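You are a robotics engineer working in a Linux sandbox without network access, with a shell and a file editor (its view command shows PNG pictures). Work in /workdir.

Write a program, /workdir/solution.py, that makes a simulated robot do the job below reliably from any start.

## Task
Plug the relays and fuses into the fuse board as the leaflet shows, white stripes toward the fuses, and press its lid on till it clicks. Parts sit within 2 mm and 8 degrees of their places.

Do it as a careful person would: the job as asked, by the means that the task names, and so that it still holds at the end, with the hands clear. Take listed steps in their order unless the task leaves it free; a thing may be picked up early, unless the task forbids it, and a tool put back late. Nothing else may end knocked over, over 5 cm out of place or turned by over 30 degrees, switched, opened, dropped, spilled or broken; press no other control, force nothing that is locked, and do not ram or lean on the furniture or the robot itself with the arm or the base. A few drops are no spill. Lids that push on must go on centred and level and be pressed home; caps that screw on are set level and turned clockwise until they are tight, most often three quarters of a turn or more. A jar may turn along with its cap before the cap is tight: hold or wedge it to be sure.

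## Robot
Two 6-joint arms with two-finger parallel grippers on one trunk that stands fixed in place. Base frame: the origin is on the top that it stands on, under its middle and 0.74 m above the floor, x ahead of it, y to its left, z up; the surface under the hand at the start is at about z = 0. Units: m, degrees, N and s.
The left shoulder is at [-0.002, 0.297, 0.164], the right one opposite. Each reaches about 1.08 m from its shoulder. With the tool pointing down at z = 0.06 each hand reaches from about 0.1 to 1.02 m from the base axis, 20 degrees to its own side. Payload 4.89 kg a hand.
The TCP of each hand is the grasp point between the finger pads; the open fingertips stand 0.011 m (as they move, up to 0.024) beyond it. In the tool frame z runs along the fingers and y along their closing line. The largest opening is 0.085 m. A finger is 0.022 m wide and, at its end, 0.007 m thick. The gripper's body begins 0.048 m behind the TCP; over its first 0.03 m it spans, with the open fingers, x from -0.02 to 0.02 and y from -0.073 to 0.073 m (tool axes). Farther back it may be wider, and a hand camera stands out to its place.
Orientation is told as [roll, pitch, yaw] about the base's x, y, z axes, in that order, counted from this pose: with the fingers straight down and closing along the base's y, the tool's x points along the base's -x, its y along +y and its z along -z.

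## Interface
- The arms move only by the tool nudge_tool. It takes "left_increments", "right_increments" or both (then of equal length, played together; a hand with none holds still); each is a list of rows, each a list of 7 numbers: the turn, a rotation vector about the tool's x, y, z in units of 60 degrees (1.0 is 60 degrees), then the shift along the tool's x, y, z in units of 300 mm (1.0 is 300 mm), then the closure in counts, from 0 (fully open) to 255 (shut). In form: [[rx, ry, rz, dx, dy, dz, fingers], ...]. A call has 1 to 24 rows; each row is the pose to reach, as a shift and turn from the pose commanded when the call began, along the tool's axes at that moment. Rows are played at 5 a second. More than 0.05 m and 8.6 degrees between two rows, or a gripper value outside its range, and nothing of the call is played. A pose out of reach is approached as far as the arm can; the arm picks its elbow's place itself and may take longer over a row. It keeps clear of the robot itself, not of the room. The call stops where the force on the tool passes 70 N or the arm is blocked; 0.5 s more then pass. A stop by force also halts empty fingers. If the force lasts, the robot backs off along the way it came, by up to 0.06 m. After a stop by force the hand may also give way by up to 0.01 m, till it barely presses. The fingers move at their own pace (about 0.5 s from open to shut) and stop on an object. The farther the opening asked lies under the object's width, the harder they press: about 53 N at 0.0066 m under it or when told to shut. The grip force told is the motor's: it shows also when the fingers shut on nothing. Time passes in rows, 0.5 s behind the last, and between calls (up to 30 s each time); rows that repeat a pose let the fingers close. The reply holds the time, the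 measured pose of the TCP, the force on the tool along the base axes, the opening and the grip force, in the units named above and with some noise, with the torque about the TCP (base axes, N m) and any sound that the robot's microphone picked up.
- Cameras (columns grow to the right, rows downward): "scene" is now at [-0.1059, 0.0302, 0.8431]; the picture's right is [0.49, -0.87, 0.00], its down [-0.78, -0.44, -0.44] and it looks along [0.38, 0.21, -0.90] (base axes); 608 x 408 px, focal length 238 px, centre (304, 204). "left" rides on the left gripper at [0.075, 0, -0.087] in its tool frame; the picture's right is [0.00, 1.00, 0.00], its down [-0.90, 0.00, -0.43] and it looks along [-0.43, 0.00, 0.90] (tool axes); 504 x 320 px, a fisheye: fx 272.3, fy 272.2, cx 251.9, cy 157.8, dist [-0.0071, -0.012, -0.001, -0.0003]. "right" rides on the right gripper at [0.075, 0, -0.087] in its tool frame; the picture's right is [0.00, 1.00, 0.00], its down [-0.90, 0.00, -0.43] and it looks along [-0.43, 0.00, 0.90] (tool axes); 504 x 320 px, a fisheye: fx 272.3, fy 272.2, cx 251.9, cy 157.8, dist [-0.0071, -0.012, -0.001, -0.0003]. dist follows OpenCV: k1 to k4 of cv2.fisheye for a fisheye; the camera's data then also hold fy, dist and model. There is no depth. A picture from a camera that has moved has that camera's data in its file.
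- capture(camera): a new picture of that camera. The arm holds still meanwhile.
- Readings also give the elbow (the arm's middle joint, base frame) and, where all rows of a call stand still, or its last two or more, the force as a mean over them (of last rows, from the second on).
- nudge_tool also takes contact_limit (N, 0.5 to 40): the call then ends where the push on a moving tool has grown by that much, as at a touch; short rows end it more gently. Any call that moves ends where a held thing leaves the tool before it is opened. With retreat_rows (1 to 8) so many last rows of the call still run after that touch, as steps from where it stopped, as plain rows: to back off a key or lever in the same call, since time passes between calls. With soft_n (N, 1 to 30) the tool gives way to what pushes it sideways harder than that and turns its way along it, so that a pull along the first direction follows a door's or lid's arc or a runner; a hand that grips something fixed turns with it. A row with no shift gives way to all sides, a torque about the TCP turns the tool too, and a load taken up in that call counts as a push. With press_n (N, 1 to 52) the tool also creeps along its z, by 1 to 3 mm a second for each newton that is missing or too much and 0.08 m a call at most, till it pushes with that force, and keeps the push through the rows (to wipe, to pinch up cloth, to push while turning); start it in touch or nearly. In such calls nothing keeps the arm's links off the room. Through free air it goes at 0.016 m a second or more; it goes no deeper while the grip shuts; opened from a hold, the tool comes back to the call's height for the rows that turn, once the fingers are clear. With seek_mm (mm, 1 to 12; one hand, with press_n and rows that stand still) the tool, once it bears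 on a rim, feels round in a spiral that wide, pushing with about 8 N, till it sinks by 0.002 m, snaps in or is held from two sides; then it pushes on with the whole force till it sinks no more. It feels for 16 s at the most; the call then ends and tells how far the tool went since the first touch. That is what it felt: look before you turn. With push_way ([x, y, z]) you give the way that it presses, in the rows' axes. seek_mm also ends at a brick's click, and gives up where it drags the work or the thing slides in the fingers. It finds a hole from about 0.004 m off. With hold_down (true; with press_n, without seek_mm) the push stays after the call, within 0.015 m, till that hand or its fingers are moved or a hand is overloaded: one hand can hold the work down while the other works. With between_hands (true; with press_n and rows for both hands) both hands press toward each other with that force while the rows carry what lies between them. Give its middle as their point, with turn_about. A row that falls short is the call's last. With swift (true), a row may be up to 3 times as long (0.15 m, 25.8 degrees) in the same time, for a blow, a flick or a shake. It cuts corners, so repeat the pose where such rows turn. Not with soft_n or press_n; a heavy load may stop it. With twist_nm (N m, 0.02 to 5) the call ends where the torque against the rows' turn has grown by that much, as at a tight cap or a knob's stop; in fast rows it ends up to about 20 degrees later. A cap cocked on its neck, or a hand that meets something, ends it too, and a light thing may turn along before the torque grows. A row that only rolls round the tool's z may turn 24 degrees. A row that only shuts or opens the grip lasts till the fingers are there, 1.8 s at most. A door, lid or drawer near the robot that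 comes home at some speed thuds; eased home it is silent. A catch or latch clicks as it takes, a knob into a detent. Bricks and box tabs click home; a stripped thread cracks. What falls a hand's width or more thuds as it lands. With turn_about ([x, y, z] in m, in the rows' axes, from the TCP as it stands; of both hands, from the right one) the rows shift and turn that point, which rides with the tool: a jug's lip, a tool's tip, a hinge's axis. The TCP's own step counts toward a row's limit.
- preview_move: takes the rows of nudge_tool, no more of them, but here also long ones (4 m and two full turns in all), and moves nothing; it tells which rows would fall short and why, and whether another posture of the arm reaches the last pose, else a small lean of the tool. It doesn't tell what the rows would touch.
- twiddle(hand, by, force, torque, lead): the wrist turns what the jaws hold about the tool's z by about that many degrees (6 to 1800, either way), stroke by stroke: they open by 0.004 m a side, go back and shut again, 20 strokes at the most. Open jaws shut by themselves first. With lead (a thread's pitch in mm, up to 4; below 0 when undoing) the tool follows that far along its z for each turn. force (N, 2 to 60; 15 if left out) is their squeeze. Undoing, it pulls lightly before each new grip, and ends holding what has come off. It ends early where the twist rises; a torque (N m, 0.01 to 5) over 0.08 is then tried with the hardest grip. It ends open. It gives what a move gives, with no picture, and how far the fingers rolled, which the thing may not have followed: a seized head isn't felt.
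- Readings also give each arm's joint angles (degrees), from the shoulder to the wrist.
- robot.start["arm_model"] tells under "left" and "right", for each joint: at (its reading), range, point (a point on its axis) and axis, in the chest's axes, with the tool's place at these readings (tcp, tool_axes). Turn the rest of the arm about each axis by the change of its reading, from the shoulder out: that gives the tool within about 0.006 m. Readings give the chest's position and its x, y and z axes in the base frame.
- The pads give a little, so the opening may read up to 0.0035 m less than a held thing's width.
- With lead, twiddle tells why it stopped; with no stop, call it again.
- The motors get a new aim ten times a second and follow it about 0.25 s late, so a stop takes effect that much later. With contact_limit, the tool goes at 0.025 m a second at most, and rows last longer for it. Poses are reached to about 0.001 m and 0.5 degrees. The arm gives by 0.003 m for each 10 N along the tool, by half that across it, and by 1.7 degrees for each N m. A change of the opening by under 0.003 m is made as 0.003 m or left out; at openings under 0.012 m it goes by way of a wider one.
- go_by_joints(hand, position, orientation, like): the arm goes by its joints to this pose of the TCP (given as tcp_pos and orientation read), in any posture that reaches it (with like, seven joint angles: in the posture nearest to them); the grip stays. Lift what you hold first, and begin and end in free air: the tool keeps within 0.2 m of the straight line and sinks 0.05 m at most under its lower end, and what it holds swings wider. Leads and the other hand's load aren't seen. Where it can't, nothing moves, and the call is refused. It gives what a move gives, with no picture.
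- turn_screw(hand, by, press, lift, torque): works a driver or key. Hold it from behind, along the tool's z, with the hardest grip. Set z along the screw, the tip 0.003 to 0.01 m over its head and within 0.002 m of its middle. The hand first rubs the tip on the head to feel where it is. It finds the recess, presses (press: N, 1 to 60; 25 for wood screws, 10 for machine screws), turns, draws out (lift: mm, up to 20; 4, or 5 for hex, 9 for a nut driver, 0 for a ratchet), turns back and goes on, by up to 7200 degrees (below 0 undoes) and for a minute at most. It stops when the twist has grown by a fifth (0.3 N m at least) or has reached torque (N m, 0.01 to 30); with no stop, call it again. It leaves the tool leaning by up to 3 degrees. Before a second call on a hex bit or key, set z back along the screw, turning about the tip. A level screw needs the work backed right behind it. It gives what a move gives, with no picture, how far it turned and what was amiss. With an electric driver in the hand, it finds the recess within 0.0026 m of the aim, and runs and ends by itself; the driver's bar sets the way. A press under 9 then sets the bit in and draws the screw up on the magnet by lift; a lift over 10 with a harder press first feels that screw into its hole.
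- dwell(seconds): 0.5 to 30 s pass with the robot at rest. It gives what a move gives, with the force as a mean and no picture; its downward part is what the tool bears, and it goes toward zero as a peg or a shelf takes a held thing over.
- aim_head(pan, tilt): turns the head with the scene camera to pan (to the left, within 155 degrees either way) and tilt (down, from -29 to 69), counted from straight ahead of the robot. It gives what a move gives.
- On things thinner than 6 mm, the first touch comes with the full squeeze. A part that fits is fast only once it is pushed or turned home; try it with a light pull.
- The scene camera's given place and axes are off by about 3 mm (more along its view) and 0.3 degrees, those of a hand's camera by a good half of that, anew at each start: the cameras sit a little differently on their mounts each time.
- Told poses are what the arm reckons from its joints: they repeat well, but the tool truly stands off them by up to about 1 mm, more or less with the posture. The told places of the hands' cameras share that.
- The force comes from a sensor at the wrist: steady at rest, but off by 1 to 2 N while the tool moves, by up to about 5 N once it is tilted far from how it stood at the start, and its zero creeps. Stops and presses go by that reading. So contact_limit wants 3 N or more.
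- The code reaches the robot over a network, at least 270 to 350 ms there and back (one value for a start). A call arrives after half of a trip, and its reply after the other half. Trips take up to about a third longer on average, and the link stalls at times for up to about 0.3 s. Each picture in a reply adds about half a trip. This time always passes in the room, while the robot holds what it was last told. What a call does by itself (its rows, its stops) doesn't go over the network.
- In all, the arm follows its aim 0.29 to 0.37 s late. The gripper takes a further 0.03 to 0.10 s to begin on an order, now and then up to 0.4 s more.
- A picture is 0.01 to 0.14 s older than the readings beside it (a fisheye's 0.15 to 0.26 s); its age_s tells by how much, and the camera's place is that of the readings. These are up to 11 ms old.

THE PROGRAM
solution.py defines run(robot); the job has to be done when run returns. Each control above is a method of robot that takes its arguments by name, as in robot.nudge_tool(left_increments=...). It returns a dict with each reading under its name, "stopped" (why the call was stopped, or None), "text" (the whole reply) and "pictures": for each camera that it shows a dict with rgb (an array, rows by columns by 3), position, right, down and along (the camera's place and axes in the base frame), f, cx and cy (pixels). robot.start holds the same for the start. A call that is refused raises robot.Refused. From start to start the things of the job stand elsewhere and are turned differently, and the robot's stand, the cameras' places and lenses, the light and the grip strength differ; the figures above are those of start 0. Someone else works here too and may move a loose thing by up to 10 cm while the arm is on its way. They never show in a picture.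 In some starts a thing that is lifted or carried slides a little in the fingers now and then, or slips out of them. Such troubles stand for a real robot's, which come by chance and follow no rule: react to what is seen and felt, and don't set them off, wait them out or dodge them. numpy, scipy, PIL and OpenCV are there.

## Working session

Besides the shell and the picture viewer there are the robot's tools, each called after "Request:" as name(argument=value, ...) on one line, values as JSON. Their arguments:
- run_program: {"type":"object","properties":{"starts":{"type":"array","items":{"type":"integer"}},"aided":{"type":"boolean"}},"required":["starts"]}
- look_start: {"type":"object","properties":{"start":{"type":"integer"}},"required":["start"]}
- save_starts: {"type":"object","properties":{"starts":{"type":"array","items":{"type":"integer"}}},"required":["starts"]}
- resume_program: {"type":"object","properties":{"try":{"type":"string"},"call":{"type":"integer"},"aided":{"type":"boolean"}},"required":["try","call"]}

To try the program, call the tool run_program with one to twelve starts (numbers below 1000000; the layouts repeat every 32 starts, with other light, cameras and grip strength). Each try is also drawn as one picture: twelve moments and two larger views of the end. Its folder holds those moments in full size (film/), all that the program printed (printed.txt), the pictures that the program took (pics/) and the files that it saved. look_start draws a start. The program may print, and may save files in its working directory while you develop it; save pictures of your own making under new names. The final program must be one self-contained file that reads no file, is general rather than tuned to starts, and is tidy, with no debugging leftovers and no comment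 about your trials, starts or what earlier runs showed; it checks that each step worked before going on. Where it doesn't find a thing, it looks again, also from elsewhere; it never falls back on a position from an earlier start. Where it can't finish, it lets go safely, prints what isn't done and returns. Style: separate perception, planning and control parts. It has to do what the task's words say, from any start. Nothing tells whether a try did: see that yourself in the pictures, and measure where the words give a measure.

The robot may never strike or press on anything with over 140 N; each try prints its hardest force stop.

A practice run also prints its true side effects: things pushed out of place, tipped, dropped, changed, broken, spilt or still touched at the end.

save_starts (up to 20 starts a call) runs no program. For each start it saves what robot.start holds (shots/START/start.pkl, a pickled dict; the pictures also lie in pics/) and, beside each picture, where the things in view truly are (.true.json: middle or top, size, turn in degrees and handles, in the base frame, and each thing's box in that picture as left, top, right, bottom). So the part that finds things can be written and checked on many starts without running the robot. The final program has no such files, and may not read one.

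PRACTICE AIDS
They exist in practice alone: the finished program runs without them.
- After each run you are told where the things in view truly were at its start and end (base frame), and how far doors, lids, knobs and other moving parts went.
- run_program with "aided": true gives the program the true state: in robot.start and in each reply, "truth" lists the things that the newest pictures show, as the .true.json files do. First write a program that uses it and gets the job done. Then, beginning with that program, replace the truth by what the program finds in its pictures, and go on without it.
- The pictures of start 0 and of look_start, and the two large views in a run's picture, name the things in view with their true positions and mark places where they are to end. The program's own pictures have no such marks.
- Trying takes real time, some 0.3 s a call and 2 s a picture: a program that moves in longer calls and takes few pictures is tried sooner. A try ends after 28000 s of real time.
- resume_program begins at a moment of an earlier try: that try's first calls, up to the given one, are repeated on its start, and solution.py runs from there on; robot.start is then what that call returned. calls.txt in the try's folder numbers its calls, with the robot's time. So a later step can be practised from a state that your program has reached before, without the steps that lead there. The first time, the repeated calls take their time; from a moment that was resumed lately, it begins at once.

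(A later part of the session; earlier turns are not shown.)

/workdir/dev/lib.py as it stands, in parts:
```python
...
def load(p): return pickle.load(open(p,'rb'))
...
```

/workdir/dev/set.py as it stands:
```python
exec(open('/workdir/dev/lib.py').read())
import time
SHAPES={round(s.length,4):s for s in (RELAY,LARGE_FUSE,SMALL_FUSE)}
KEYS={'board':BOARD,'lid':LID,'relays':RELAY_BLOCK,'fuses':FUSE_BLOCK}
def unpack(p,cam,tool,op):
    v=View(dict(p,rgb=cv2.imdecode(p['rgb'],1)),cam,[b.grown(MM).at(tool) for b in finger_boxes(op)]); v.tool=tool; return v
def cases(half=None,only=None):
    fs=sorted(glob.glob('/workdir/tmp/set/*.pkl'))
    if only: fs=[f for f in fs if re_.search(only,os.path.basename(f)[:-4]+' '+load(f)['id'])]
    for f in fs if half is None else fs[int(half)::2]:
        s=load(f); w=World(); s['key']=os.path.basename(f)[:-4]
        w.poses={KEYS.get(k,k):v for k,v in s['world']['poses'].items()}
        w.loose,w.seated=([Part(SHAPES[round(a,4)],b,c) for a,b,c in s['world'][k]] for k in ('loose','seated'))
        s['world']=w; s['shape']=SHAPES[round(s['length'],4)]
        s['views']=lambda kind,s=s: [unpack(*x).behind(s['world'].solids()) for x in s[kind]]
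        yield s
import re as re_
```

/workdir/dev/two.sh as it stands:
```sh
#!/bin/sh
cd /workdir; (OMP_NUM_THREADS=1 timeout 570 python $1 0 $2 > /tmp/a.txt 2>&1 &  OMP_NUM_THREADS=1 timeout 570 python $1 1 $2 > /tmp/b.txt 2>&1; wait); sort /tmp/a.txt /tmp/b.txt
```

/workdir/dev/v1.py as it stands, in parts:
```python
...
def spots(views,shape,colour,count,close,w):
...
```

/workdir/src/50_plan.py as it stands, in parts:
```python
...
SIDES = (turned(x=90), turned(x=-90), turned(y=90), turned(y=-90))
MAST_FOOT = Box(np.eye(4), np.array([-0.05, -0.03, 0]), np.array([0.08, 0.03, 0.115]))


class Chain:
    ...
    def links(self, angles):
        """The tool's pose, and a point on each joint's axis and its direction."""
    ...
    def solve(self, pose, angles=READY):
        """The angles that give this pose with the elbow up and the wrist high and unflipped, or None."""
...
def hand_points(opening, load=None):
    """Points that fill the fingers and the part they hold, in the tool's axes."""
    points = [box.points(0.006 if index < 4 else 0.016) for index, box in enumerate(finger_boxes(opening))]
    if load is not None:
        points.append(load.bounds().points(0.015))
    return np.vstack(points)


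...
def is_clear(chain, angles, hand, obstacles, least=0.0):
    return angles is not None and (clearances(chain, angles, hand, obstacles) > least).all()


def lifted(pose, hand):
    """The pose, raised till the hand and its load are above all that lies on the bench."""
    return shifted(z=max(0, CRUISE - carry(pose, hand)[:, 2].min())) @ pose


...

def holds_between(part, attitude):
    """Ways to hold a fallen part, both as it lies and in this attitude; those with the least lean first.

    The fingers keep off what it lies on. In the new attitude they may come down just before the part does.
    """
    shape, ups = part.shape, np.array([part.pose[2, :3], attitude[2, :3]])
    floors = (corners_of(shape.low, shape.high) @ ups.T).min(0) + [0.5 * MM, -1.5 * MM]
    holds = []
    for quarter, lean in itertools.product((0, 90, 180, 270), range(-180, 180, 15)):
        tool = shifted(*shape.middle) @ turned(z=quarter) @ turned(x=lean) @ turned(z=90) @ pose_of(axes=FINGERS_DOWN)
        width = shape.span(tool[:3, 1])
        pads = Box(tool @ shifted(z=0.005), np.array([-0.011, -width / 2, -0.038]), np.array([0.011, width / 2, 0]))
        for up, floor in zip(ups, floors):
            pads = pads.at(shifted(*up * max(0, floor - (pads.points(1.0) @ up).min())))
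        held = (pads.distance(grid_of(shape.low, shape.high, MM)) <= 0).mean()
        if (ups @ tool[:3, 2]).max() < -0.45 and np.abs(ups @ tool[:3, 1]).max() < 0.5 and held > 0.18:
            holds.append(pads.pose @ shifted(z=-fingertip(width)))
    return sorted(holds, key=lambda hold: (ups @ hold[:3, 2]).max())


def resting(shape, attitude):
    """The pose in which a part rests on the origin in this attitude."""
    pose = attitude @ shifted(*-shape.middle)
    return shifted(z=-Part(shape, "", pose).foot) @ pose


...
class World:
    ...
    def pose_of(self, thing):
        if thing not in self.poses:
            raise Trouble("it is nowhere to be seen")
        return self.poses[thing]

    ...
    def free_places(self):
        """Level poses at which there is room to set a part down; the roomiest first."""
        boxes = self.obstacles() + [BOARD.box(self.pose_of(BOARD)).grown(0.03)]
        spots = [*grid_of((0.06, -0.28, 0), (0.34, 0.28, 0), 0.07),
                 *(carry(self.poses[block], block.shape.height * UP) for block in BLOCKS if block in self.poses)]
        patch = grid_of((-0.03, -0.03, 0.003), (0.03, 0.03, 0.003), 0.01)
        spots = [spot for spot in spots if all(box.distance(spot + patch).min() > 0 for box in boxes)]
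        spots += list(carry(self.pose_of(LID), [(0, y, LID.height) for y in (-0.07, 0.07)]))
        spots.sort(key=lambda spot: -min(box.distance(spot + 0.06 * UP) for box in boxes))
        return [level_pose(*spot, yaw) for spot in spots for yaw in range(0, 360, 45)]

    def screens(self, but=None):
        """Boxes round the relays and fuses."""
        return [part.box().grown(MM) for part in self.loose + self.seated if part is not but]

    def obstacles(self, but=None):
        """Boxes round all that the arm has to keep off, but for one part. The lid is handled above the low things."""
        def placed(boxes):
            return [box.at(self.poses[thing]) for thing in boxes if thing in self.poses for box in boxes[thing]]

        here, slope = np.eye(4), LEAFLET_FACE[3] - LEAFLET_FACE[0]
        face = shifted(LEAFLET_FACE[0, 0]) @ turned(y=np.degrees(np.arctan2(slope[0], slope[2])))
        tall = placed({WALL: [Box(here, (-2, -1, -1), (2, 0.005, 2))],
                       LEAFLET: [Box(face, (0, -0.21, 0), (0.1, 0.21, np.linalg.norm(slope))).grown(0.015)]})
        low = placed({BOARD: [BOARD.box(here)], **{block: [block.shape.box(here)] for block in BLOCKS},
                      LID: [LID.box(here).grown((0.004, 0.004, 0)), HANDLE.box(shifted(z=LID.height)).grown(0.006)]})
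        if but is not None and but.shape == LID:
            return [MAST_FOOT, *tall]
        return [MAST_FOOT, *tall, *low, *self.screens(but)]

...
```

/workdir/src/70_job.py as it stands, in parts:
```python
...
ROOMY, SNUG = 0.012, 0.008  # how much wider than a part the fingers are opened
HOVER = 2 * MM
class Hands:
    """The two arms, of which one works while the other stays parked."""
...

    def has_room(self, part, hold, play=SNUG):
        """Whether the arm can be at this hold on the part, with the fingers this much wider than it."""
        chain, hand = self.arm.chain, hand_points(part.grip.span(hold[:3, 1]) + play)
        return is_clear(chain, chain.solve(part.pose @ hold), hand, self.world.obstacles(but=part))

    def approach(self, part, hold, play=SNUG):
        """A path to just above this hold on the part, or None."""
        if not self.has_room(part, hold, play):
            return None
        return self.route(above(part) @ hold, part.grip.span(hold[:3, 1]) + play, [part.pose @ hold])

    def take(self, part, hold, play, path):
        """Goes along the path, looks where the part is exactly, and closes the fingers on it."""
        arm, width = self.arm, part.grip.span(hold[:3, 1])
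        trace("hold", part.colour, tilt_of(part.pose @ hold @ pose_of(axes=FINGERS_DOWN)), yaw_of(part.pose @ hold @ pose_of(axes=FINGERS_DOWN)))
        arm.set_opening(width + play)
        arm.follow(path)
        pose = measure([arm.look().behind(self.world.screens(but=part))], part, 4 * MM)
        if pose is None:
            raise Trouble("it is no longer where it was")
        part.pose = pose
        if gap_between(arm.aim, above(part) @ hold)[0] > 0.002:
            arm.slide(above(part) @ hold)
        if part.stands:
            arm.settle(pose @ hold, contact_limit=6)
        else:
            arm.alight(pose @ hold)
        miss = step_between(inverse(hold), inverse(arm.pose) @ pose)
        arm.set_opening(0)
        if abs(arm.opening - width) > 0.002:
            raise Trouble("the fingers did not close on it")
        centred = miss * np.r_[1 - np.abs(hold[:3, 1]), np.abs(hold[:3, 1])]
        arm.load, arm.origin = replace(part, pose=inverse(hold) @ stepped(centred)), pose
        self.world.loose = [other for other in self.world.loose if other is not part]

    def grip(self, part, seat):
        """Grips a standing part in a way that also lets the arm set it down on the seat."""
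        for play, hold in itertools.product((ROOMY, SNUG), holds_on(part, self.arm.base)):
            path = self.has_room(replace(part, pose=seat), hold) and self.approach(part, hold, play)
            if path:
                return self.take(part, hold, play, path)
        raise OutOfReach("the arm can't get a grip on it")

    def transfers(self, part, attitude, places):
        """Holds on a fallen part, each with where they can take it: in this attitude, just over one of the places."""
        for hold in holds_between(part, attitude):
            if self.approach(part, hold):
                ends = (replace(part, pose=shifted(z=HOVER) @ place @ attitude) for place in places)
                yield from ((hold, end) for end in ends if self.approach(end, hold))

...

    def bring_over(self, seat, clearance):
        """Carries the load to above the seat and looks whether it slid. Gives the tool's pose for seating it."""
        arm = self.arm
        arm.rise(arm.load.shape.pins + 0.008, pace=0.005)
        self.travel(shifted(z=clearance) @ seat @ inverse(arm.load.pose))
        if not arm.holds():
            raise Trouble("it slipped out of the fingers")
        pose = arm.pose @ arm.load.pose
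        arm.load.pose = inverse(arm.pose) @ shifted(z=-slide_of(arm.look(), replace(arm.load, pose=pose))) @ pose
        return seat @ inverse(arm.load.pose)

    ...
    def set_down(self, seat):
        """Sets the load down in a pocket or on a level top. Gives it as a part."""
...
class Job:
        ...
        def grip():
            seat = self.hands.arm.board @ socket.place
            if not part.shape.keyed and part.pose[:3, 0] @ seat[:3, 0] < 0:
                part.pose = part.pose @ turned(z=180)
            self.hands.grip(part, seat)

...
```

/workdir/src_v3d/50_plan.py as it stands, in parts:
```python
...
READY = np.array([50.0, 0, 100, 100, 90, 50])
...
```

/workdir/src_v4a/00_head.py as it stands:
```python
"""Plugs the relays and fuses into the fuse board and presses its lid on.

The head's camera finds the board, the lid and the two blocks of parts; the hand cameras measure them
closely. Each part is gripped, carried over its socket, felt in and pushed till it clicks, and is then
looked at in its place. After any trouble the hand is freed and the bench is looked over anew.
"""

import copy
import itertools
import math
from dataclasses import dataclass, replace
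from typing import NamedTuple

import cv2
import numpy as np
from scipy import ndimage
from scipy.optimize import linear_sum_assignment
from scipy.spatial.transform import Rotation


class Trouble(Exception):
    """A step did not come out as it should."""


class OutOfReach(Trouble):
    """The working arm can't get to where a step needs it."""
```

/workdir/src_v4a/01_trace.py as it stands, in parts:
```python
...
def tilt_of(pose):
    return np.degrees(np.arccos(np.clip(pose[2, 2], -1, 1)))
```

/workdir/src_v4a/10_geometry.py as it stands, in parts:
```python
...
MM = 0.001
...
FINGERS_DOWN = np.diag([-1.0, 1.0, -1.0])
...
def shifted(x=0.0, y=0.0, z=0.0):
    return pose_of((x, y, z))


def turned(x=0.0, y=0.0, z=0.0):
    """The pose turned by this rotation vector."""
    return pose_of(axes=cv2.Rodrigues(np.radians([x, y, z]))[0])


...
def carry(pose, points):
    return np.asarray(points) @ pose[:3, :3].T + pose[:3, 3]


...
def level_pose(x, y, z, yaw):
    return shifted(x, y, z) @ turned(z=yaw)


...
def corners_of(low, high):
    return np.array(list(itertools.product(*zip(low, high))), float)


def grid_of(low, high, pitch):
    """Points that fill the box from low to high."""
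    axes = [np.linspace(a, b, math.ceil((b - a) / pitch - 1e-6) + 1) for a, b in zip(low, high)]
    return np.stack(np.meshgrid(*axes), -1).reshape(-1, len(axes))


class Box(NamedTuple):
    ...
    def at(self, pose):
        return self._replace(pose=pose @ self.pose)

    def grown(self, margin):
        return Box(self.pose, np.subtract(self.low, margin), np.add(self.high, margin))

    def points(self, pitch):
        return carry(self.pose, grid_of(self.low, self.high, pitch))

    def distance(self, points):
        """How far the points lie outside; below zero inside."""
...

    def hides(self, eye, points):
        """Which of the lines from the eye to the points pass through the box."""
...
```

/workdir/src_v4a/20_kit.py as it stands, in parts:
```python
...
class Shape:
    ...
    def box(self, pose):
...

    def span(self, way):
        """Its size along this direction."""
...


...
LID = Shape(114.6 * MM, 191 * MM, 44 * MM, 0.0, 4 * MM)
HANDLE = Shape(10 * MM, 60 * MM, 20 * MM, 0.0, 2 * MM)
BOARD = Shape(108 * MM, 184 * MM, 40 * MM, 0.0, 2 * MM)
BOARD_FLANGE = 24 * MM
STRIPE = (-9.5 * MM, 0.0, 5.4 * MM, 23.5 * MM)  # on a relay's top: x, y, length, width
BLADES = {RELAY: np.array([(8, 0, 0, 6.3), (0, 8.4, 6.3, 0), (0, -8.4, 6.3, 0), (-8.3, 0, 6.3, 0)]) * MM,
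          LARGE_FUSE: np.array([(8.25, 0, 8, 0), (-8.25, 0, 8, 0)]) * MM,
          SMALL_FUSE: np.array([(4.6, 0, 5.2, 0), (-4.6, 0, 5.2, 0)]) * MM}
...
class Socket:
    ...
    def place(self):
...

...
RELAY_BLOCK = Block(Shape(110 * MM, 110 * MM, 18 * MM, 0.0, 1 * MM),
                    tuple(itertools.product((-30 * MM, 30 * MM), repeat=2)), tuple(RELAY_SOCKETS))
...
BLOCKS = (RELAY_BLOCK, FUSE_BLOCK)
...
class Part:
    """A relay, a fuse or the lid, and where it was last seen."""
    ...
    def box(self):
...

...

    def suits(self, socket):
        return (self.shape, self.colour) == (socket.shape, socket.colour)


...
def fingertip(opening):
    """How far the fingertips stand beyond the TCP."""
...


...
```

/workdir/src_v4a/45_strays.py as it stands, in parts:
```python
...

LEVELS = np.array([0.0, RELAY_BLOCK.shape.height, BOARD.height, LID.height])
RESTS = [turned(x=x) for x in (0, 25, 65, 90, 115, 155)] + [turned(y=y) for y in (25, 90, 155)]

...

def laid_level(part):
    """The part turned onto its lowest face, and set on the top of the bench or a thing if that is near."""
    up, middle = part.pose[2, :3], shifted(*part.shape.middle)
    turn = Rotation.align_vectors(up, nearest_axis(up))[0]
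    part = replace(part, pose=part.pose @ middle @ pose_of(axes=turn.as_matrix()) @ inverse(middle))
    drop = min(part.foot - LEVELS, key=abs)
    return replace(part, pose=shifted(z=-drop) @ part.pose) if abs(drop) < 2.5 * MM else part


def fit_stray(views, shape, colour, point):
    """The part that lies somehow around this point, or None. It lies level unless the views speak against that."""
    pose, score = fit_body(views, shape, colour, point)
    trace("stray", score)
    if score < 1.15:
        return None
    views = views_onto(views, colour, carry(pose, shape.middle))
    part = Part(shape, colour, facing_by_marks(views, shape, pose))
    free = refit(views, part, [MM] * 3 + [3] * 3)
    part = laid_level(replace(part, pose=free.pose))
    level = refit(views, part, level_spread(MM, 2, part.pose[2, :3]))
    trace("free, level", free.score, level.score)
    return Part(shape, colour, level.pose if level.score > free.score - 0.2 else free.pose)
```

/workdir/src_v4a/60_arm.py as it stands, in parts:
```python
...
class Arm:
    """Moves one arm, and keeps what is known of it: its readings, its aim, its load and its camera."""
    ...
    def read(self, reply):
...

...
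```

```bash
cd /workdir; python - <<'PY'
def sub(f,a,b,n=1):
    t=open(f).read(); assert t.count(a)>=1,(f,a); open(f,'w').write(t.replace(a,b,n))
# kit
sub('src/20_kit.py',"""BOARD_FLANGE = 24 * MM
""","""BOARD_FLANGE = 24 * MM
BOARD_FITTINGS = [Box(np.eye(4), *np.array(corners) * MM) for corners in (  # the ledge, the flange and the cable
    ((-58, -96, 0), (58, 96, 32)), ((-45, -119, 0), (45, 119, 7)), ((54, -74, 0), (108, -50, 26)))]
""")
# plan
sub('src/50_plan.py',"""MAST_FOOT = Box(np.eye(4), np.array([-0.05, -0.03, 0]), np.array([0.08, 0.03, 0.115]))
""","""MAST_FOOT = Box(np.eye(4), np.array([-0.05, -0.03, 0]), np.array([0.08, 0.03, 0.115]))
MAST_DISC = Box(np.eye(4), np.array([-0.048, -0.048, 0]), np.array([0.048, 0.048, 0.04]))
""")
sub('src/50_plan.py',"""        low = placed({BOARD: [BOARD.box(here)], **{block: [block.shape.box(here)] for block in BLOCKS},
                      LID: [LID.box(here).grown((0.004, 0.004, 0)), HANDLE.box(shifted(z=LID.height)).grown(0.006)]})""",
"""        low = placed({BOARD: [BOARD.box(here), *BOARD_FITTINGS], **{block: [block.shape.box(here)] for block in BLOCKS},
                      LID: [LID.box(here).grown((0.004, 0.004, 0)), HANDLE.box(shifted(z=LID.height)).grown(0.006)]})""")
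sub('src/50_plan.py',"return [MAST_FOOT, *tall, *low, *self.screens(but)]","return [MAST_FOOT, MAST_DISC, *tall, *low, *self.screens(but)]")
sub('src/50_plan.py','''def lifted(pose, hand):''','''def robot_boxes(base):
    """Boxes round the mast and round the parked arm, which stands opposite this base."""
    return [Box(np.eye(4), np.array([-0.1, -0.03, 0]), np.array([0, 0.03, 0.25])),
            Box(shifted(base[0], -base[1]), np.array([-0.26, -0.1, 0]), np.array([0.06, 0.1, 0.35]))]


def lifted(pose, hand):''')
sub('src/50_plan.py',"return [level_pose(*spot, yaw) for spot in spots for yaw in range(0, 360, 45)]","return [level_pose(*spot, yaw) for spot in spots[:8] for yaw in range(0, 360, 45)]")
# strays
sub('src/45_strays.py',"""LEVELS = np.array([0.0, RELAY_BLOCK.shape.height, BOARD.height, LID.height])
""","")
sub('src/45_strays.py','''def laid_level(part):
    """The part turned onto its lowest face, and set on the top of the bench or a thing if that is near."""''','''def laid_level(part, boxes):
    """The part turned onto its lowest face, and set on the bench or the box under it if that is near."""''')
sub('src/45_strays.py','''    drop = min(part.foot - LEVELS, key=abs)
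    return replace(part, pose=shifted(z=-drop) @ part.pose) if abs(drop) < 2.5 * MM else part''','''    tops = [carry(box.pose, box.high)[2] for box in boxes if box.hides(part.middle, part.middle * [1, 1, 0])]
    drop = part.foot - max(tops, default=0.0)
    return replace(part, pose=shifted(z=-drop) @ part.pose) if abs(drop) < 5 * MM else part''')
sub('src/45_strays.py','''def fit_stray(views, shape, colour, point):
    """The part that lies somehow around this point, or None. It lies level unless the views speak against that."""''','''def fit_stray(views, shape, colour, point, boxes):
    """The part that lies around this point among the boxes, or None. It lies level unless the views deny that."""''')
sub('src/45_strays.py',"part = laid_level(replace(part, pose=free.pose))","part = laid_level(replace(part, pose=free.pose), boxes)")
PY
cat > dev/w5.py <<'PY'
exec(open('/workdir/dev/set.py').read())
F={}
def centre(p,shape): return carry(p,(0,0,(shape.height-shape.pins)/2))
for s in cases(sys.argv[1],sys.argv[2] if len(sys.argv)>2 else None):
    if not s['close']: continue
    T=[]
    def trace(*w): T.append(' '.join('%.2f'%x if isinstance(x,float) else str(x) for x in w))
    V=s['views']('close'); c=np.array(s['truth']['centre']); t0=time.time()
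    p=fit_stray(V,s['shape'],s['colour'],c+np.random.default_rng(1).normal(0,.003,3),s['world'].obstacles())
    F[s['key']]=None if p is None else p.pose
    print(s['key'],s['id'],s['truth']['centre'],s['truth']['tilt'],None if p is None else ((centre(p.pose,p.shape)-c)*1e3).round(1),p and round(tilt_of(p.pose)),T,'%.0f s'%(time.time()-t0),flush=True)
    pickle.dump(F,open('/tmp/fit_%s.pkl'%sys.argv[1],'wb'))
PY
dev/two.sh dev/w5.py
```

```text
37_00 119:green relay [0.013, 0.232, 0.032] 90 [-0.2 -0.7 -0. ] 90 ['stray 1.57', 'free, level 1.55 1.53'] 17 s
37_01 119:large orange fuse [0.187, -0.246, 0.022] 90 [-1.   0.8  0.5] 90 ['stray 1.44', 'free, level 1.44 1.44'] 15 s
37_02 119:large yellow fuse [0.188, -0.025, 0.044] 90 [-0.4  0.7  0.6] 90 ['stray 1.58', 'free, level 1.57 1.52'] 21 s
37_03 119:large blue fuse [0.158, -0.071, 0.044] 90 [-0.3  0.1  0.6] 90 ['stray 1.56', 'free, level 1.56 1.49'] 17 s
37_04 119:small red fuse [0.229, -0.22, 0.021] 90 [-1.1  0.5 -0.5] 90 ['stray 1.66', 'free, level 1.67 1.48'] 13 s
37_05 119:small yellow fuse [0.176, -0.127, 0.005] 83 [-0.2  1.1  0.2] 84 ['stray 1.73', 'free, level 1.69 1.44'] 15 s
37_06 120:green relay [0.165, 0.041, 0.059] 0 [ 0.3  0.2 -0.6] 0 ['stray 1.50', 'free, level 1.56 1.56'] 23 s
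37_07 120:large orange fuse [0.168, -0.231, 0.022] 90 [-0.4  0.4  0.4] 90 ['stray 1.65', 'free, level 1.68 1.55'] 17 s
37_08 120:large green fuse [0.22, -0.236, 0.028] 111 [-0.1 -0.1 -0.6] 108 ['stray 1.57', 'free, level 1.57 1.25'] 18 s
37_09 120:large yellow fuse [0.267, -0.229, 0.004] 90 [0.5 0.3 0.4] 90 ['stray 1.68', 'free, level 1.65 1.59'] 14 s
37_10 120:large blue fuse [0.132, -0.325, 0.004] 90 [-0.3  0.2  0.4] 90 ['stray 1.63', 'free, level 1.62 1.60'] 11 s
37_11 120:small blue fuse [0.206, -0.169, 0.009] 180 [0.1 0.2 0.2] 180 ['stray 1.52', 'free, level 1.57 1.47'] 10 s
37_13 121:green relay [0.213, 0.132, 0.023] 157 [-0.2 -0.3 -1.3] 158 ['stray 1.60', 'free, level 1.62 0.96'] 18 s
37_15 121:large yellow fuse [0.157, -0.055, 0.044] 90 [-0.1 -0.3 -0.3] 94 ['stray 1.75', 'free, level 1.74 1.52'] 17 s
37_16 121:small yellow fuse [0.316, -0.136, 0.003] 90 [-0.1  0.3 -0.5] 90 ['stray 1.66', 'free, level 1.66 1.53'] 10 s
37_18 122:large green fuse [0.171, -0.145, 0.004] 90 [-0.5 -0.2  0.4] 90 ['stray 1.50', 'free, level 1.48 1.48'] 14 s
37_19 122:large red fuse [0.135, -0.14, 0.005] 79 [ 0.  -0.6 -0.6] 90 ['stray 1.67', 'free, level 1.67 1.48'] 13 s
37_20 122:large yellow fuse [0.291, -0.062, 0.01] 90 [-0.9 -0.5 -0.2] 87 ['stray 1.68', 'free, level 1.64 1.41'] 13 s
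37_21 122:large blue fuse [0.211, -0.129, 0.007] 90 [ 0.2  0.1 -1. ] 89 ['stray 1.64', 'free, level 1.63 1.41'] 18 s
37_22 122:small blue fuse [0.25, -0.138, 0.003] 90 [ 0.2  0.2 -0.5] 90 ['stray 1.70', 'free, level 1.69 1.68'] 11 s
a00 113:black relay [-0.002, 0.154, 0.014] 90 [ 0.8 -0.5 -0. ] 90 ['stray 1.56', 'free, level 1.50 1.49'] 9 s
a01 113:green relay [0.333, 0.031, 0.014] 90 [ 0.9 -0.4 -0. ] 90 ['stray 1.66', 'free, level 1.65 1.58'] 15 s
a03 113:large orange fuse [0.029, -0.176, 0.033] 90 [-0.2 -0.3 -0.4] 90 ['stray 1.42', 'free, level 1.41 1.41'] 18 s
a05 113:large red fuse [0.01, -0.093, 0.004] 90 [0.4 0.5 0.4] 90 ['stray 1.69', 'free, level 1.68 1.65'] 15 s
a07 113:large blue fuse [0.082, -0.067, 0.004] 90 [0.7 0.5 0.4] 90 ['stray 1.52', 'free, level 1.50 1.46'] 16 s
a09 114:grey relay [0.203, 0.33, 0.014] 90 [0.8 0.6 0. ] 90 ['stray 1.36', 'free, level 1.36 1.33'] 16 s
a10 114:green relay [0.014, 0.257, 0.014] 90 [ 1.   0.5 -0. ] 90 ['stray 1.47', 'free, level 1.39 1.38'] 16 s
a11 114:black relay [0.184, 0.18, 0.014] 90 [ 1.3  0.3 -0. ] 90 ['stray 1.66', 'free, level 1.64 1.49'] 16 s
a12 114:large orange fuse [0.176, -0.238, 0.022] 90 [0.3 0.3 0.5] 90 ['stray 1.53', 'free, level 1.54 1.51'] 15 s
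a19 115:black relay [0.045, 0.212, 0.031] 27 [-0.5  0.2 -0.7] 27 ['stray 1.34', 'free, level 1.40 0.90'] 13 s
a22 115:black relay [0.13, 0.191, 0.014] 90 [-0.7 -0.5 -0. ] 90 ['stray 1.50', 'free, level 1.44 1.41'] 19 s
a23 115:large green fuse [0.059, -0.075, 0.004] 90 [0.  0.  0.4] 90 ['stray 1.60', 'free, level 1.59 1.56'] 15 s
a24 115:large red fuse [0.058, -0.183, 0.033] 90 [ 0.2 -0.7 -0.4] 90 ['stray 1.40', 'free, level 1.39 1.38'] 16 s
a25 115:small red fuse [0.189, -0.19, 0.003] 90 [ 0.   0.1 -0.5] 90 ['stray 1.58', 'free, level 1.55 1.60'] 11 s
a26 115:small yellow fuse [0.123, -0.142, 0.003] 90 [ 0.9  0.8 -0.5] 90 ['stray 1.58', 'free, level 1.58 1.55'] 14 s
a27 116:black relay [0.159, 0.134, 0.014] 90 [-0.5  0.1  0. ] 90 ['stray 1.55', 'free, level 1.56 1.50'] 16 s
a28 116:grey relay [0.08, 0.207, 0.033] 25 None None ['stray 0.97'] 15 s
a29 116:green relay [0.095, -0.024, 0.014] 90 [ 0.6 -0.2  0. ] 90 ['stray 1.49', 'free, level 1.36 1.33'] 16 s
a31 116:large red fuse [0.09, 0.011, 0.004] 90 [0.1 0.6 0.4] 90 ['stray 1.49', 'free, level 1.42 1.38'] 12 s
a32 116:large yellow fuse [0.297, -0.158, 0.017] 180 [0.3 0.2 0.1] 180 ['stray 1.29', 'free, level 1.30 1.29'] 14 s
a33 116:large blue fuse [-0.004, -0.089, 0.004] 90 [-0.6 -0.1  0.5] 90 ['stray 1.76', 'free, level 1.75 1.73'] 11 s
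a34 116:small blue fuse [0.261, -0.228, 0.009] 180 [ 0.5 -0.6 -6.3] 90 ['stray 1.36', 'free, level 1.38 1.39'] 11 s
a35 116:small red fuse [0.107, -0.296, 0.021] 90 [-1.   0.  -0.4] 90 ['stray 1.37', 'free, level 1.37 1.22'] 11 s
a36 117:grey relay [0.067, 0.166, 0.033] 25 None None ['stray 0.77'] 16 s
a37 117:green relay [0.131, 0.083, 0.059] 0 [ 0.5 -0.5 -0.4] 0 ['stray 1.46', 'free, level 1.59 1.59'] 19 s
a38 117:black relay [0.076, 0.027, 0.014] 90 None None ['stray 1.01'] 8 s
a39 118:black relay [0.052, 0.047, 0.014] 90 None None ['stray 0.00'] 0 s
a40 118:black relay [0.259, 0.113, 0.019] 180 [ 0.1  0.5 -0.5] 180 ['stray 1.57', 'free, level 1.59 1.53'] 17 s
a42 118:large red fuse [0.035, -0.079, 0.004] 90 [ 0.2 -0.3  0.4] 90 ['stray 1.65', 'free, level 1.65 1.59'] 14 s
a43 118:large blue fuse [0.137, -0.046, 0.044] 90 [-0.5 -0.2  0.5] 90 ['stray 1.64', 'free, level 1.63 1.54'] 17 s
a46 118:small yellow fuse [0.161, -0.184, 0.003] 90 [ 0.1  0.  -0.5] 90 ['stray 1.65', 'free, level 1.63 1.61'] 12 s
```

```bash
cd /workdir; python - <<'PY'
def sub(f,a,b,n=1):
    t=open(f).read(); assert t.count(a)>=1,(f,a); open(f,'w').write(t.replace(a,b,n))
J='src/70_job.py'
sub(J,'''    def has_room(self, part, hold, play=SNUG):
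        """Whether the arm can be at this hold on the part, with the fingers this much wider than it."""
        chain, hand = self.arm.chain, hand_points(part.grip.span(hold[:3, 1]) + play)
        return is_clear(chain, chain.solve(part.pose @ hold), hand, self.world.obstacles(but=part))
''','''    def has_room(self, part, hold, play=SNUG, shunned=()):
        """Whether the arm can be at this hold on the part, with the fingers this much wider than it."""
        chain, hand = self.arm.chain, hand_points(part.width_in(hold) + play)
        return is_clear(chain, chain.solve(part.pose @ hold), hand, [*self.world.obstacles(but=part), *shunned])
''')
sub(J,"part.grip.span(hold[:3, 1]) + play, [part.pose @ hold])","part.width_in(hold) + play, [part.pose @ hold])")
sub(J,"arm, width = self.arm, part.grip.span(hold[:3, 1])","arm, width = self.arm, part.width_in(hold)")
t=open(J).read(); a=t.index("    def transfers(self"); b=t.index("    def bring_over(")
t=t[:a]+'''    def transfers(self, part, attitude, places, useful=lambda end: True):
        """Holds on a fallen part, each with a few ends to which it can take it: in this attitude, over a place."""
        fits = partial(self.has_room, shunned=robot_boxes(self.arm.base))
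        ends = [replace(part, pose=shifted(z=HOVER) @ place @ attitude) for place in places]
        for hold in holds_between(part, attitude):
            if fits(part, hold):
                yield from itertools.islice(((hold, end) for end in ends if fits(end, hold) and useful(end)), 3)

    def right(self, part, pocket):
        """Sets a fallen part upright: in this pocket, or with none on a free place. Gives it as it then is.

        Where one move won't do that, it is laid on its side at a place from which one will.
        """
        places, shape = self.world.free_places(), part.shape
        goal = (resting(shape, turned()), places) if pocket is None else (turned(), [pocket, pocket @ turned(z=180)])
        leads_on = cache(lambda end: any(self.transfers(end, *goal)))
        ways = [self.transfers(part, *goal), *(self.transfers(part, resting(shape, side), places, leads_on)
                                               for side in SIDES)]
        for hold, end in itertools.chain.from_iterable(itertools.islice(way, 9) for way in ways):
            path = self.approach(part, hold)
            if path and self.approach(end, hold):
                trace("transfer", end.pose[:3, 3] * 1e3, end.pose[2, :3], tilt_of(end.pose @ hold @ pose_of(axes=FINGERS_DOWN)))
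                self.take(part, hold, SNUG, path)
                return self.set_down(shifted(z=-HOVER) @ end.pose)
        raise OutOfReach("the arm can't get a grip on it where it fell")

'''+t[b:]
open(J,'w').write(t)
sub('src/00_head.py',"from typing import","from functools import cache, partial\nfrom typing import")
sub('src/20_kit.py','''    def suits(self, socket):''','''    def width_in(self, hold):
        """How far apart the fingers are in this hold on it."""
        return self.grip.span(hold[:3, 1]) + self.shape.pins * abs(hold[2, 1])

    def suits(self, socket):''')
PY
cat > dev/w6.py <<'PY'
exec(open('/workdir/dev/set.py').read())
F={**load('/tmp/fit_0.pkl'),**load('/tmp/fit_1.pkl')}
class Fake:
    def __init__(s,start): s.start=start
def trace(*w):
    if w[0]=='transfer': T.append('%s up %s tilt %.0f'%(w[1].round(),w[2].round(1),w[3]))
for s in cases(sys.argv[1],sys.argv[2] if len(sys.argv)>2 else None):
    if F.get(s['key']) is None: continue
    t0=time.time(); T=[]; h=Hands(Fake(s['start']),s['world']); part=Part(s['shape'],s['colour'],F[s['key']])
    if part.stands or s['origin'] is None: print(s['key'],s['id'],'stands' if part.stands else 'no origin'); continue
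    calls=[0]
    def reaches(self,poses): calls[0]+=1; return True
    Arm.reaches=reaches
    h.take=lambda part,hold,play,path: T.append('pick %.0f%s'%(tilt_of(part.pose@hold@pose_of(axes=FINGERS_DOWN)),'xyz'[np.abs(hold[:3,1]).argmax()]))
    h.set_down=lambda pose: Part(part.shape,part.colour,pose)
    for side in (('right','left') if s['shape'].keyed else ('left','right')):
        h.arm=h.arms[side]; h.arm.aim=h.arm.chain.links(READY)[0]; h.arm.opening=0.085
        try:
            for _ in range(4):
                if not part.stands: part=h.right(part,None if s['shape'].keyed else np.array(s['origin']))
            break
        except OutOfReach: T.append(side+' NO')
    print(s['key'],s['id'],s['truth']['centre'],s['truth']['tilt'],T,calls,'%.0f s'%(time.time()-t0),flush=True)
PY
dev/two.sh dev/w6.py
```

```text
37_00 119:green relay [0.013, 0.232, 0.032] 90 ['[340. 127.  16.] up [ 0. -1.  0.] tilt 0', 'pick 0x', '[  60. -210.   13.] up [0. 0. 1.] tilt 45', 'pick 45x'] [6] 8 s
37_01 119:large orange fuse [0.187, -0.246, 0.022] 90 ['left NO', 'right NO'] [0] 4 s
37_02 119:large yellow fuse [0.188, -0.025, 0.044] 90 ['left NO', 'right NO'] [0] 4 s
37_03 119:large blue fuse [0.158, -0.071, 0.044] 90 ['[  49. -210.    6.] up [0. 1. 0.] tilt 30', 'pick 30x', '[ 193. -282.   20.] up [0. 0. 1.] tilt 45', 'pick 45x'] [4] 6 s
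37_04 119:small red fuse [0.229, -0.22, 0.021] 90 ['[  54. -210.    5.] up [0. 1. 0.] tilt 0', 'pick 0x', '[ 189. -320.   20.] up [0. 0. 1.] tilt 30', 'pick 60x'] [4] 4 s
37_05 119:small yellow fuse [0.176, -0.127, 0.005] 83 ['left NO', 'right NO'] [0] 2 s
37_06 120:green relay stands
37_07 120:large orange fuse [0.168, -0.231, 0.022] 90 ['left NO', 'right NO'] [0] 4 s
37_08 120:large green fuse [0.22, -0.236, 0.028] 111 ['left NO', 'right NO'] [0] 4 s
37_09 120:large yellow fuse [0.267, -0.229, 0.004] 90 ['[ 201. -215.   20.] up [0. 0. 1.] tilt 45', 'pick 45x'] [2] 1 s
37_10 120:large blue fuse [0.132, -0.325, 0.004] 90 ['left NO', '[  60. -291.    6.] up [ 0. -1.  0.] tilt 60', 'pick 60x', '[  60. -291.    6.] up [ 0. -1.  0.] tilt 60', 'pick 60x', '[  60. -291.    6.] up [ 0. -1.  0.] tilt 60', 'pick 60x', '[  60. -291.    6.] up [ 0. -1.  0.] tilt 60', 'pick 60x'] [12] 26 s
37_11 120:small blue fuse [0.206, -0.169, 0.009] 180 ['[ 340. -146.   12.] up [-1.  0.  0.] tilt 60', 'pick 30y', '[ 270. -233.   20.] up [0. 0. 1.] tilt 45', 'pick 45y'] [4] 17 s
37_13 121:green relay [0.213, 0.132, 0.023] 157 ['[ 340. -267.   16.] up [1. 0. 0.] tilt 45', 'pick 23y', '[ 102. -219.   31.] up [0. 0. 1.] tilt 60', 'pick 30y'] [4] 10 s
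37_15 121:large yellow fuse [0.157, -0.055, 0.044] 90 ['left NO', 'right NO'] [0] 3 s
37_16 121:small yellow fuse [0.316, -0.136, 0.003] 90 ['[  94. -220.   23.] up [0. 1. 0.] tilt 0', 'pick 0x', '[ 136. -227.   20.] up [0. 0. 1.] tilt 30', 'pick 60x'] [4] 10 s
37_18 122:large green fuse [0.171, -0.145, 0.004] 90 ['left NO', 'right NO'] [0] 4 s
37_19 122:large red fuse [0.135, -0.14, 0.005] 79 ['[  71. -210.    6.] up [0. 1. 0.] tilt 45', 'pick 45x', '[ 154. -194.   20.] up [0. 0. 1.] tilt 60', 'pick 30x'] [4] 8 s
37_20 122:large yellow fuse [0.291, -0.062, 0.01] 90 ['left NO', 'right NO'] [0] 4 s
37_21 122:large blue fuse [0.211, -0.129, 0.007] 90 ['left NO', 'right NO'] [0] 4 s
37_22 122:small blue fuse [0.25, -0.138, 0.003] 90 ['[ 37. 129.  23.] up [0. 1. 0.] tilt 0', 'pick 0x', '[ 210. -173.   20.] up [0. 0. 1.] tilt 30', 'pick 60x'] [4] 7 s
a00 113:black relay [-0.002, 0.154, 0.014] 90 ['right NO', '[259. 132.  57.] up [0. 0. 1.] tilt 60', 'pick 30x'] [2] 7 s
a01 113:green relay [0.333, 0.031, 0.014] 90 ['[ 270. -280.   13.] up [0. 0. 1.] tilt 45', 'pick 45y'] [2] 2 s
a03 113:large orange fuse [0.029, -0.176, 0.033] 90 ['[ 281. -280.   17.] up [1. 0. 0.] tilt 0', 'pick 0y', '[  34. -179.   20.] up [0. 0. 1.] tilt 45', 'pick 45y'] [4] 4 s
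a05 113:large red fuse [0.01, -0.093, 0.004] 90 ['[ 281. -280.    6.] up [ 0. -1.  0.] tilt 30', 'pick 30x', '[  13. -147.   20.] up [-0. -0.  1.] tilt 45', 'pick 45x'] [4] 5 s
a07 113:large blue fuse [0.082, -0.067, 0.004] 90 ['left NO', 'right NO'] [0] 4 s
a09 114:grey relay [0.203, 0.33, 0.014] 90 ['right NO', 'left NO'] [0] 8 s
a10 114:green relay [0.014, 0.257, 0.014] 90 ['[ 331. -271.   16.] up [1. 0. 0.] tilt 0', 'pick 0y', '[ 209. -266.   31.] up [0. 0. 1.] tilt 60', 'pick 30y'] [4] 10 s
a11 114:black relay [0.184, 0.18, 0.014] 90 ['right NO', 'left NO'] [0] 8 s
a12 114:large orange fuse [0.176, -0.238, 0.022] 90 ['[ 348. -272.    6.] up [ 0. -1.  0.] tilt 0', 'pick 0x', '[ 181. -243.   20.] up [-0.  0.  1.] tilt 45', 'pick 45x'] [4] 9 s
a19 115:black relay stands
a22 115:black relay [0.13, 0.191, 0.014] 90 ['right NO', 'left NO'] [0] 7 s
a23 115:large green fuse [0.059, -0.075, 0.004] 90 ['left NO', 'right NO'] [0] 4 s
a24 115:large red fuse [0.058, -0.183, 0.033] 90 ['[  27. -182.   20.] up [ 0. -0.  1.] tilt 45', 'pick 45y'] [2] 2 s
a25 115:small red fuse [0.189, -0.19, 0.003] 90 ['left NO', 'right NO'] [0] 51 s
a26 115:small yellow fuse [0.123, -0.142, 0.003] 90 ['[ 196. -206.    5.] up [ 0. -1.  0.] tilt 45', 'pick 45x', '[  88. -258.   20.] up [0. 0. 1.] tilt 30', 'pick 60x'] [4] 5 s
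a27 116:black relay [0.159, 0.134, 0.014] 90 ['[ 270. -293.   16.] up [-1.  0.  0.] tilt 0', 'pick 0y', '[ 270. -280.   13.] up [0. 0. 1.] tilt 60', 'pick 30y'] [4] 6 s
a29 116:green relay [0.095, -0.024, 0.014] 90 ['[ 270. -293.   16.] up [1. 0. 0.] tilt 15', 'pick 15y', '[ 156. -242.   31.] up [0. 0. 1.] tilt 60', 'pick 30y'] [4] 9 s
a31 116:large red fuse [0.09, 0.011, 0.004] 90 ['left NO', 'right NO'] [0] 5 s
a32 116:large yellow fuse [0.297, -0.158, 0.017] 180 ['left NO', 'right NO'] [0] 4 s
a33 116:large blue fuse [-0.004, -0.089, 0.004] 90 ['[ 120. -253.   20.] up [-0.  0.  1.] tilt 45', 'pick 45x'] [2] 2 s
a34 116:small blue fuse [0.261, -0.228, 0.009] 180 ['left NO', 'right NO'] [0] 2 s
a35 116:small red fuse [0.107, -0.296, 0.021] 90 ['[ 40. 189.  23.] up [0. 1. 0.] tilt 15', 'pick 15x', '[ 108. -290.   20.] up [ 0. -0.  1.] tilt 30', 'pick 60x'] [4] 6 s
a37 117:green relay stands
a40 118:black relay [0.259, 0.113, 0.019] 180 ['[ 81. 136.  34.] up [-1.  0.  0.] tilt 60', 'pick 30y', '[ 60. 280.  13.] up [0. 0. 1.] tilt 45', 'pick 45y'] [4] 7 s
a42 118:large red fuse [0.035, -0.079, 0.004] 90 ['[351.  70.   6.] up [0. 1. 0.] tilt 30', 'pick 30x', '[351.  70.   6.] up [0. 1. 0.] tilt 0', 'pick 0x', '[351.  70.   6.] up [0. 1. 0.] tilt 0', 'pick 0x', '[351.  70.   6.] up [0. 1. 0.] tilt 0', 'pick 0x'] [8] 37 s
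a43 118:large blue fuse [0.137, -0.046, 0.044] 90 ['left NO', '[340.  59.   6.] up [ 0. -1.  0.] tilt 15', 'pick 15x', '[  46. -233.   20.] up [0. 0. 1.] tilt 45', 'pick 45x'] [4] 34 s
a46 118:small yellow fuse [0.161, -0.184, 0.003] 90 ['left NO', 'right NO'] [0] 2 s
```

```bash
cd /workdir; python - <<'PY'
P='src/50_plan.py'
t=open(P).read(); a=t.index("def holds_between("); b=t.index("def resting(")
t=t[:a]+'''def holds_between(part, attitude):
    """Ways to hold a fallen part, both as it lies and in this attitude: the plain ones first, by their lean.

    The fingers keep off what it lies on. In the new attitude they may come down just before the part does.
    """
    shape, ups = part.shape, np.array([part.pose[2, :3], attitude[2, :3]])
    floors = (corners_of(shape.low, shape.high) @ ups.T).min(0) + [0.5 * MM, -1.5 * MM]
    body, holds = grid_of(shape.low, shape.high, 2 * MM), []
    for across, lean in itertools.product(ACROSS, range(-180, 180, 15)):
        tool = shifted(*shape.middle) @ across @ turned(x=lean) @ turned(z=90) @ pose_of(axes=FINGERS_DOWN)
        tool, width = shifted(z=-shape.pins / 2 * abs(tool[2, 1])) @ tool, part.width_in(tool)
        if (ups @ tool[:3, 2]).max() > -0.45 or np.abs(ups @ tool[:3, 1]).max() > 0.5:
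            continue
        for offset in ((0, 0, 5), (8, 0, 5), (-8, 0, 5), (0, 0, -5.5)):
            pads = Box(tool @ shifted(*np.array(offset) * MM), (-0.011, -width / 2, -0.038), (0.011, width / 2, 0))
            for up, floor in zip(ups, floors):
                pads = pads.at(shifted(*up * max(0, floor - (pads.points(1.0) @ up).min())))
            if (pads.distance(body) <= 0).mean() > 0.18:
                unusual = (offset != (0, 0, 5)) + abs(tool[2, 1])
                holds.append((unusual + (ups @ tool[:3, 2]).max(), pads.pose @ shifted(z=-fingertip(width))))
    return [hold for _, hold in sorted(holds, key=lambda rated: rated[0])]


'''+t[b:]
t=t.replace("MAST_FOOT =","ACROSS = [turned(z=quarter) for quarter in (0, 90, 180, 270)] + [turned(y=90), turned(y=-90)]\nMAST_FOOT =",1)
open(P,'w').write(t)
PY
dev/two.sh dev/w6.py '37_0[12578]|37_1[058]|37_2[01]|a07|a09|a11|a22|a23|a25|a31|a32|a34|a42|a46'
```

```text
37_01 119:large orange fuse [0.187, -0.246, 0.022] 90 ['[  49. -210.    6.] up [0. 1. 0.] tilt 0', 'pick 0z', '[  49. -210.    6.] up [0. 1. 0.] tilt 0', 'pick 0x', '[  49. -210.    6.] up [0. 1. 0.] tilt 0', 'pick 0x', '[  49. -210.    6.] up [0. 1. 0.] tilt 0', 'pick 0x'] [8] 16 s
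37_02 119:large yellow fuse [0.188, -0.025, 0.044] 90 ['left NO', 'right NO'] [0] 8 s
37_05 119:small yellow fuse [0.176, -0.127, 0.005] 83 ['left NO', 'right NO'] [0] 5 s
37_07 120:large orange fuse [0.168, -0.231, 0.022] 90 ['[ 348. -202.    6.] up [0. 1. 0.] tilt 15', 'pick 15z', '[ 143. -241.   20.] up [0. 0. 1.] tilt 30', 'pick 60x'] [4] 10 s
37_08 120:large green fuse [0.22, -0.236, 0.028] 111 ['left NO', '[ 340. -199.    6.] up [0. 1. 0.] tilt 45', 'pick 27x', '[ 229. -286.   20.] up [0. 0. 1.] tilt 60', 'pick 30x'] [6] 10 s
37_10 120:large blue fuse [0.132, -0.325, 0.004] 90 ['[  49. -210.    6.] up [ 0. -1.  0.] tilt 15', 'pick 15x', '[ 241. -324.   20.] up [0. 0. 1.] tilt 45', 'pick 45x'] [4] 7 s
37_15 121:large yellow fuse [0.157, -0.055, 0.044] 90 ['left NO', 'right NO'] [0] 8 s
37_18 122:large green fuse [0.171, -0.145, 0.004] 90 ['[  49. -210.    6.] up [0. 1. 0.] tilt 0', 'pick 0z', '[ 250. -280.   20.] up [0. 0. 1.] tilt 45', 'pick 45x'] [4] 5 s
37_20 122:large yellow fuse [0.291, -0.062, 0.01] 90 ['[ 52. 288.   6.] up [0. 1. 0.] tilt 60', 'pick 40z', '[ 224. -209.   20.] up [0. 0. 1.] tilt 30', 'pick 60x'] [4] 5 s
37_21 122:large blue fuse [0.211, -0.129, 0.007] 90 ['[ 68. 288.   6.] up [0. 1. 0.] tilt 30', 'pick 19z', '[ 181. -266.   20.] up [0. 0. 1.] tilt 30', 'pick 60x'] [5] 6 s
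a07 113:large blue fuse [0.082, -0.067, 0.004] 90 ['left NO', '[ 262. -272.    6.] up [0. 1. 0.] tilt 0', 'pick 0z', '[  54. -211.   20.] up [-0. -0.  1.] tilt 45', 'pick 45x'] [4] 50 s
a09 114:grey relay [0.203, 0.33, 0.014] 90 ['[ 331. -271.   16.] up [0. 1. 0.] tilt 0', 'pick 0z', '[  60. -280.   13.] up [0. 0. 1.] tilt 60', 'pick 30x'] [4] 4 s
a11 114:black relay [0.184, 0.18, 0.014] 90 ['right NO', '[ 200. -256.   34.] up [0. 1. 0.] tilt 60', 'pick 60z', '[  60. -280.   13.] up [0. 0. 1.] tilt 45', 'pick 45x'] [4] 13 s
a22 115:black relay [0.13, 0.191, 0.014] 90 ['[  75. -244.   34.] up [ 0. -1.  0.] tilt 60', 'pick 30z', '[ 340. -267.   16.] up [ 0. -1.  0.] tilt 45', 'pick 45x', '[  62. -244.   31.] up [0. 0. 1.] tilt 60', 'pick 30x'] [7] 16 s
a23 115:large green fuse [0.059, -0.075, 0.004] 90 ['[ 192. -202.    6.] up [0. 1. 0.] tilt 15', 'pick 15z', '[  88. -296.   20.] up [ 0. -0.  1.] tilt 30', 'pick 60x'] [4] 29 s
a25 115:small red fuse [0.189, -0.19, 0.003] 90 ['left NO', '[ 266. -284.   12.] up [-1.  0.  0.] tilt 30', 'pick 60z', '[  28. -297.   20.] up [0. 0. 1.] tilt 60', 'pick 30y'] [4] 152 s
a31 116:large red fuse [0.09, 0.011, 0.004] 90 ['left NO', 'right NO'] [0] 7 s
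a32 116:large yellow fuse [0.297, -0.158, 0.017] 180 ['[ 36. 189.  24.] up [0. 1. 0.] tilt 45', 'pick 45x', '[ 190. -238.   20.] up [ 0. -0.  1.] tilt 30', 'pick 60x'] [4] 5 s
a34 116:small blue fuse [0.261, -0.228, 0.009] 180 ['[  54. -210.   12.] up [1. 0. 0.] tilt 0', 'pick 0y', '[  54. -210.   12.] up [1. 0. 0.] tilt 0', 'pick 0y', '[  54. -210.   12.] up [1. 0. 0.] tilt 0', 'pick 0y', '[  54. -210.   12.] up [1. 0. 0.] tilt 0', 'pick 0y'] [8] 45 s
a42 118:large red fuse [0.035, -0.079, 0.004] 90 ['[351.  70.   6.] up [0. 1. 0.] tilt 30', 'pick 30x', '[351.  70.   6.] up [0. 1. 0.] tilt 0', 'pick 0x', '[351.  70.   6.] up [0. 1. 0.] tilt 0', 'pick 0x', '[351.  70.   6.] up [0. 1. 0.] tilt 0', 'pick 0x'] [8] 39 s
a46 118:small yellow fuse [0.161, -0.184, 0.003] 90 ['[257. 171.  56.] up [-1.  0.  0.] tilt 60', 'pick 30z', '[  99. -207.   20.] up [-0. -0.  1.] tilt 45', 'pick 45y'] [4] 16 s
```

```bash
cd /workdir; python - <<'PY'
J='src/70_job.py'
t=open(J).read(); a=t.index("    def transfers(self"); b=t.index("    def bring_over(")
t=t[:a]+'''    def transfer(self, part, attitude, places, useful=lambda end: True):
        """A hold on a fallen part and an end to which it can take it, in this attitude over a place; or None."""
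        fits = partial(self.has_room, shunned=robot_boxes(self.arm.base))
        ends = [replace(part, pose=shifted(z=HOVER) @ place @ attitude) for place in places]
        holds = (hold for hold in holds_between(part, attitude) if fits(part, hold))
        ways = ((hold, end) for hold in itertools.islice(holds, 20)
                for end in itertools.islice((end for end in ends if fits(end, hold) and useful(end)), 2))
        return next(((hold, end) for hold, end in itertools.islice(ways, 12)
                     if self.approach(part, hold) and self.approach(end, hold)), None)

    def right(self, part, pocket):
        """Sets a fallen part upright: in this pocket, or with none on a free place. Gives it as it then is.

        Where one move won't do that, it is laid on its side at a place from which one will.
        """
        places, shape = self.world.free_places(), part.shape
        goal = (resting(shape, turned()), places) if pocket is None else (turned(), [pocket, pocket @ turned(z=180)])
        leads_on = cache(lambda end: self.transfer(end, *goal))
        for aim in [goal] + [(resting(shape, side), places, leads_on) for side in SIDES]:
            way = self.transfer(part, *aim)
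            if way is not None:
                hold, end = way
                trace("transfer", end.pose[:3, 3] * 1e3, end.pose[2, :3], tilt_of(end.pose @ hold @ pose_of(axes=FINGERS_DOWN)))
                self.take(part, hold, SNUG, self.approach(part, hold))
                return self.set_down(shifted(z=-HOVER) @ end.pose)
        raise OutOfReach("the arm can't get a grip on it where it fell")

'''+t[b:]
open(J,'w').write(t)
PY
dev/two.sh dev/w6.py '37_0[1]|37_1[0]|a07|a22|a23|a25|a34|a42|a43'
```

```text
37_01 119:large orange fuse [0.187, -0.246, 0.022] 90 ['[  49. -210.    6.] up [0. 1. 0.] tilt 0', 'pick 0z', '[  49. -210.    6.] up [0. 1. 0.] tilt 0', 'pick 0x', '[  49. -210.    6.] up [0. 1. 0.] tilt 0', 'pick 0x', '[  49. -210.    6.] up [0. 1. 0.] tilt 0', 'pick 0x'] [20] 25 s
37_10 120:large blue fuse [0.132, -0.325, 0.004] 90 ['[  49. -210.    6.] up [ 0. -1.  0.] tilt 15', 'pick 15x', '[ 241. -324.   20.] up [0. 0. 1.] tilt 45', 'pick 45x'] [8] 10 s
a07 113:large blue fuse [0.082, -0.067, 0.004] 90 ['left NO', '[ 262. -272.    6.] up [0. 1. 0.] tilt 0', 'pick 0z', '[  54. -211.   20.] up [-0. -0.  1.] tilt 45', 'pick 45x'] [8] 53 s
a22 115:black relay [0.13, 0.191, 0.014] 90 ['[ 261. -271.   16.] up [1. 0. 0.] tilt 0', 'pick 0y', '[  62. -244.   31.] up [0. 0. 1.] tilt 60', 'pick 30y'] [8] 17 s
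a23 115:large green fuse [0.059, -0.075, 0.004] 90 ['[ 192. -202.    6.] up [0. 1. 0.] tilt 15', 'pick 15z', '[  88. -296.   20.] up [ 0. -0.  1.] tilt 30', 'pick 60x'] [8] 30 s
a25 115:small red fuse [0.189, -0.19, 0.003] 90 ['left NO', '[ 266. -284.   12.] up [-1.  0.  0.] tilt 30', 'pick 60z', '[  28. -297.   20.] up [0. 0. 1.] tilt 60', 'pick 30y'] [8] 98 s
a34 116:small blue fuse [0.261, -0.228, 0.009] 180 ['[  54. -210.   12.] up [1. 0. 0.] tilt 0', 'pick 0y', '[  54. -210.   12.] up [1. 0. 0.] tilt 0', 'pick 0y', '[  54. -210.   12.] up [1. 0. 0.] tilt 0', 'pick 0y', '[  54. -210.   12.] up [1. 0. 0.] tilt 0', 'pick 0y'] [20] 53 s
a42 118:large red fuse [0.035, -0.079, 0.004] 90 ['[351.  70.   6.] up [0. 1. 0.] tilt 30', 'pick 30x', '[351.  70.   6.] up [0. 1. 0.] tilt 0', 'pick 0x', '[351.  70.   6.] up [0. 1. 0.] tilt 0', 'pick 0x', '[351.  70.   6.] up [0. 1. 0.] tilt 0', 'pick 0x'] [20] 48 s
a43 118:large blue fuse [0.137, -0.046, 0.044] 90 ['left NO', '[340.  59.   6.] up [ 0. -1.  0.] tilt 15', 'pick 15x', '[  46. -233.   20.] up [0. 0. 1.] tilt 45', 'pick 45x'] [8] 60 s
```

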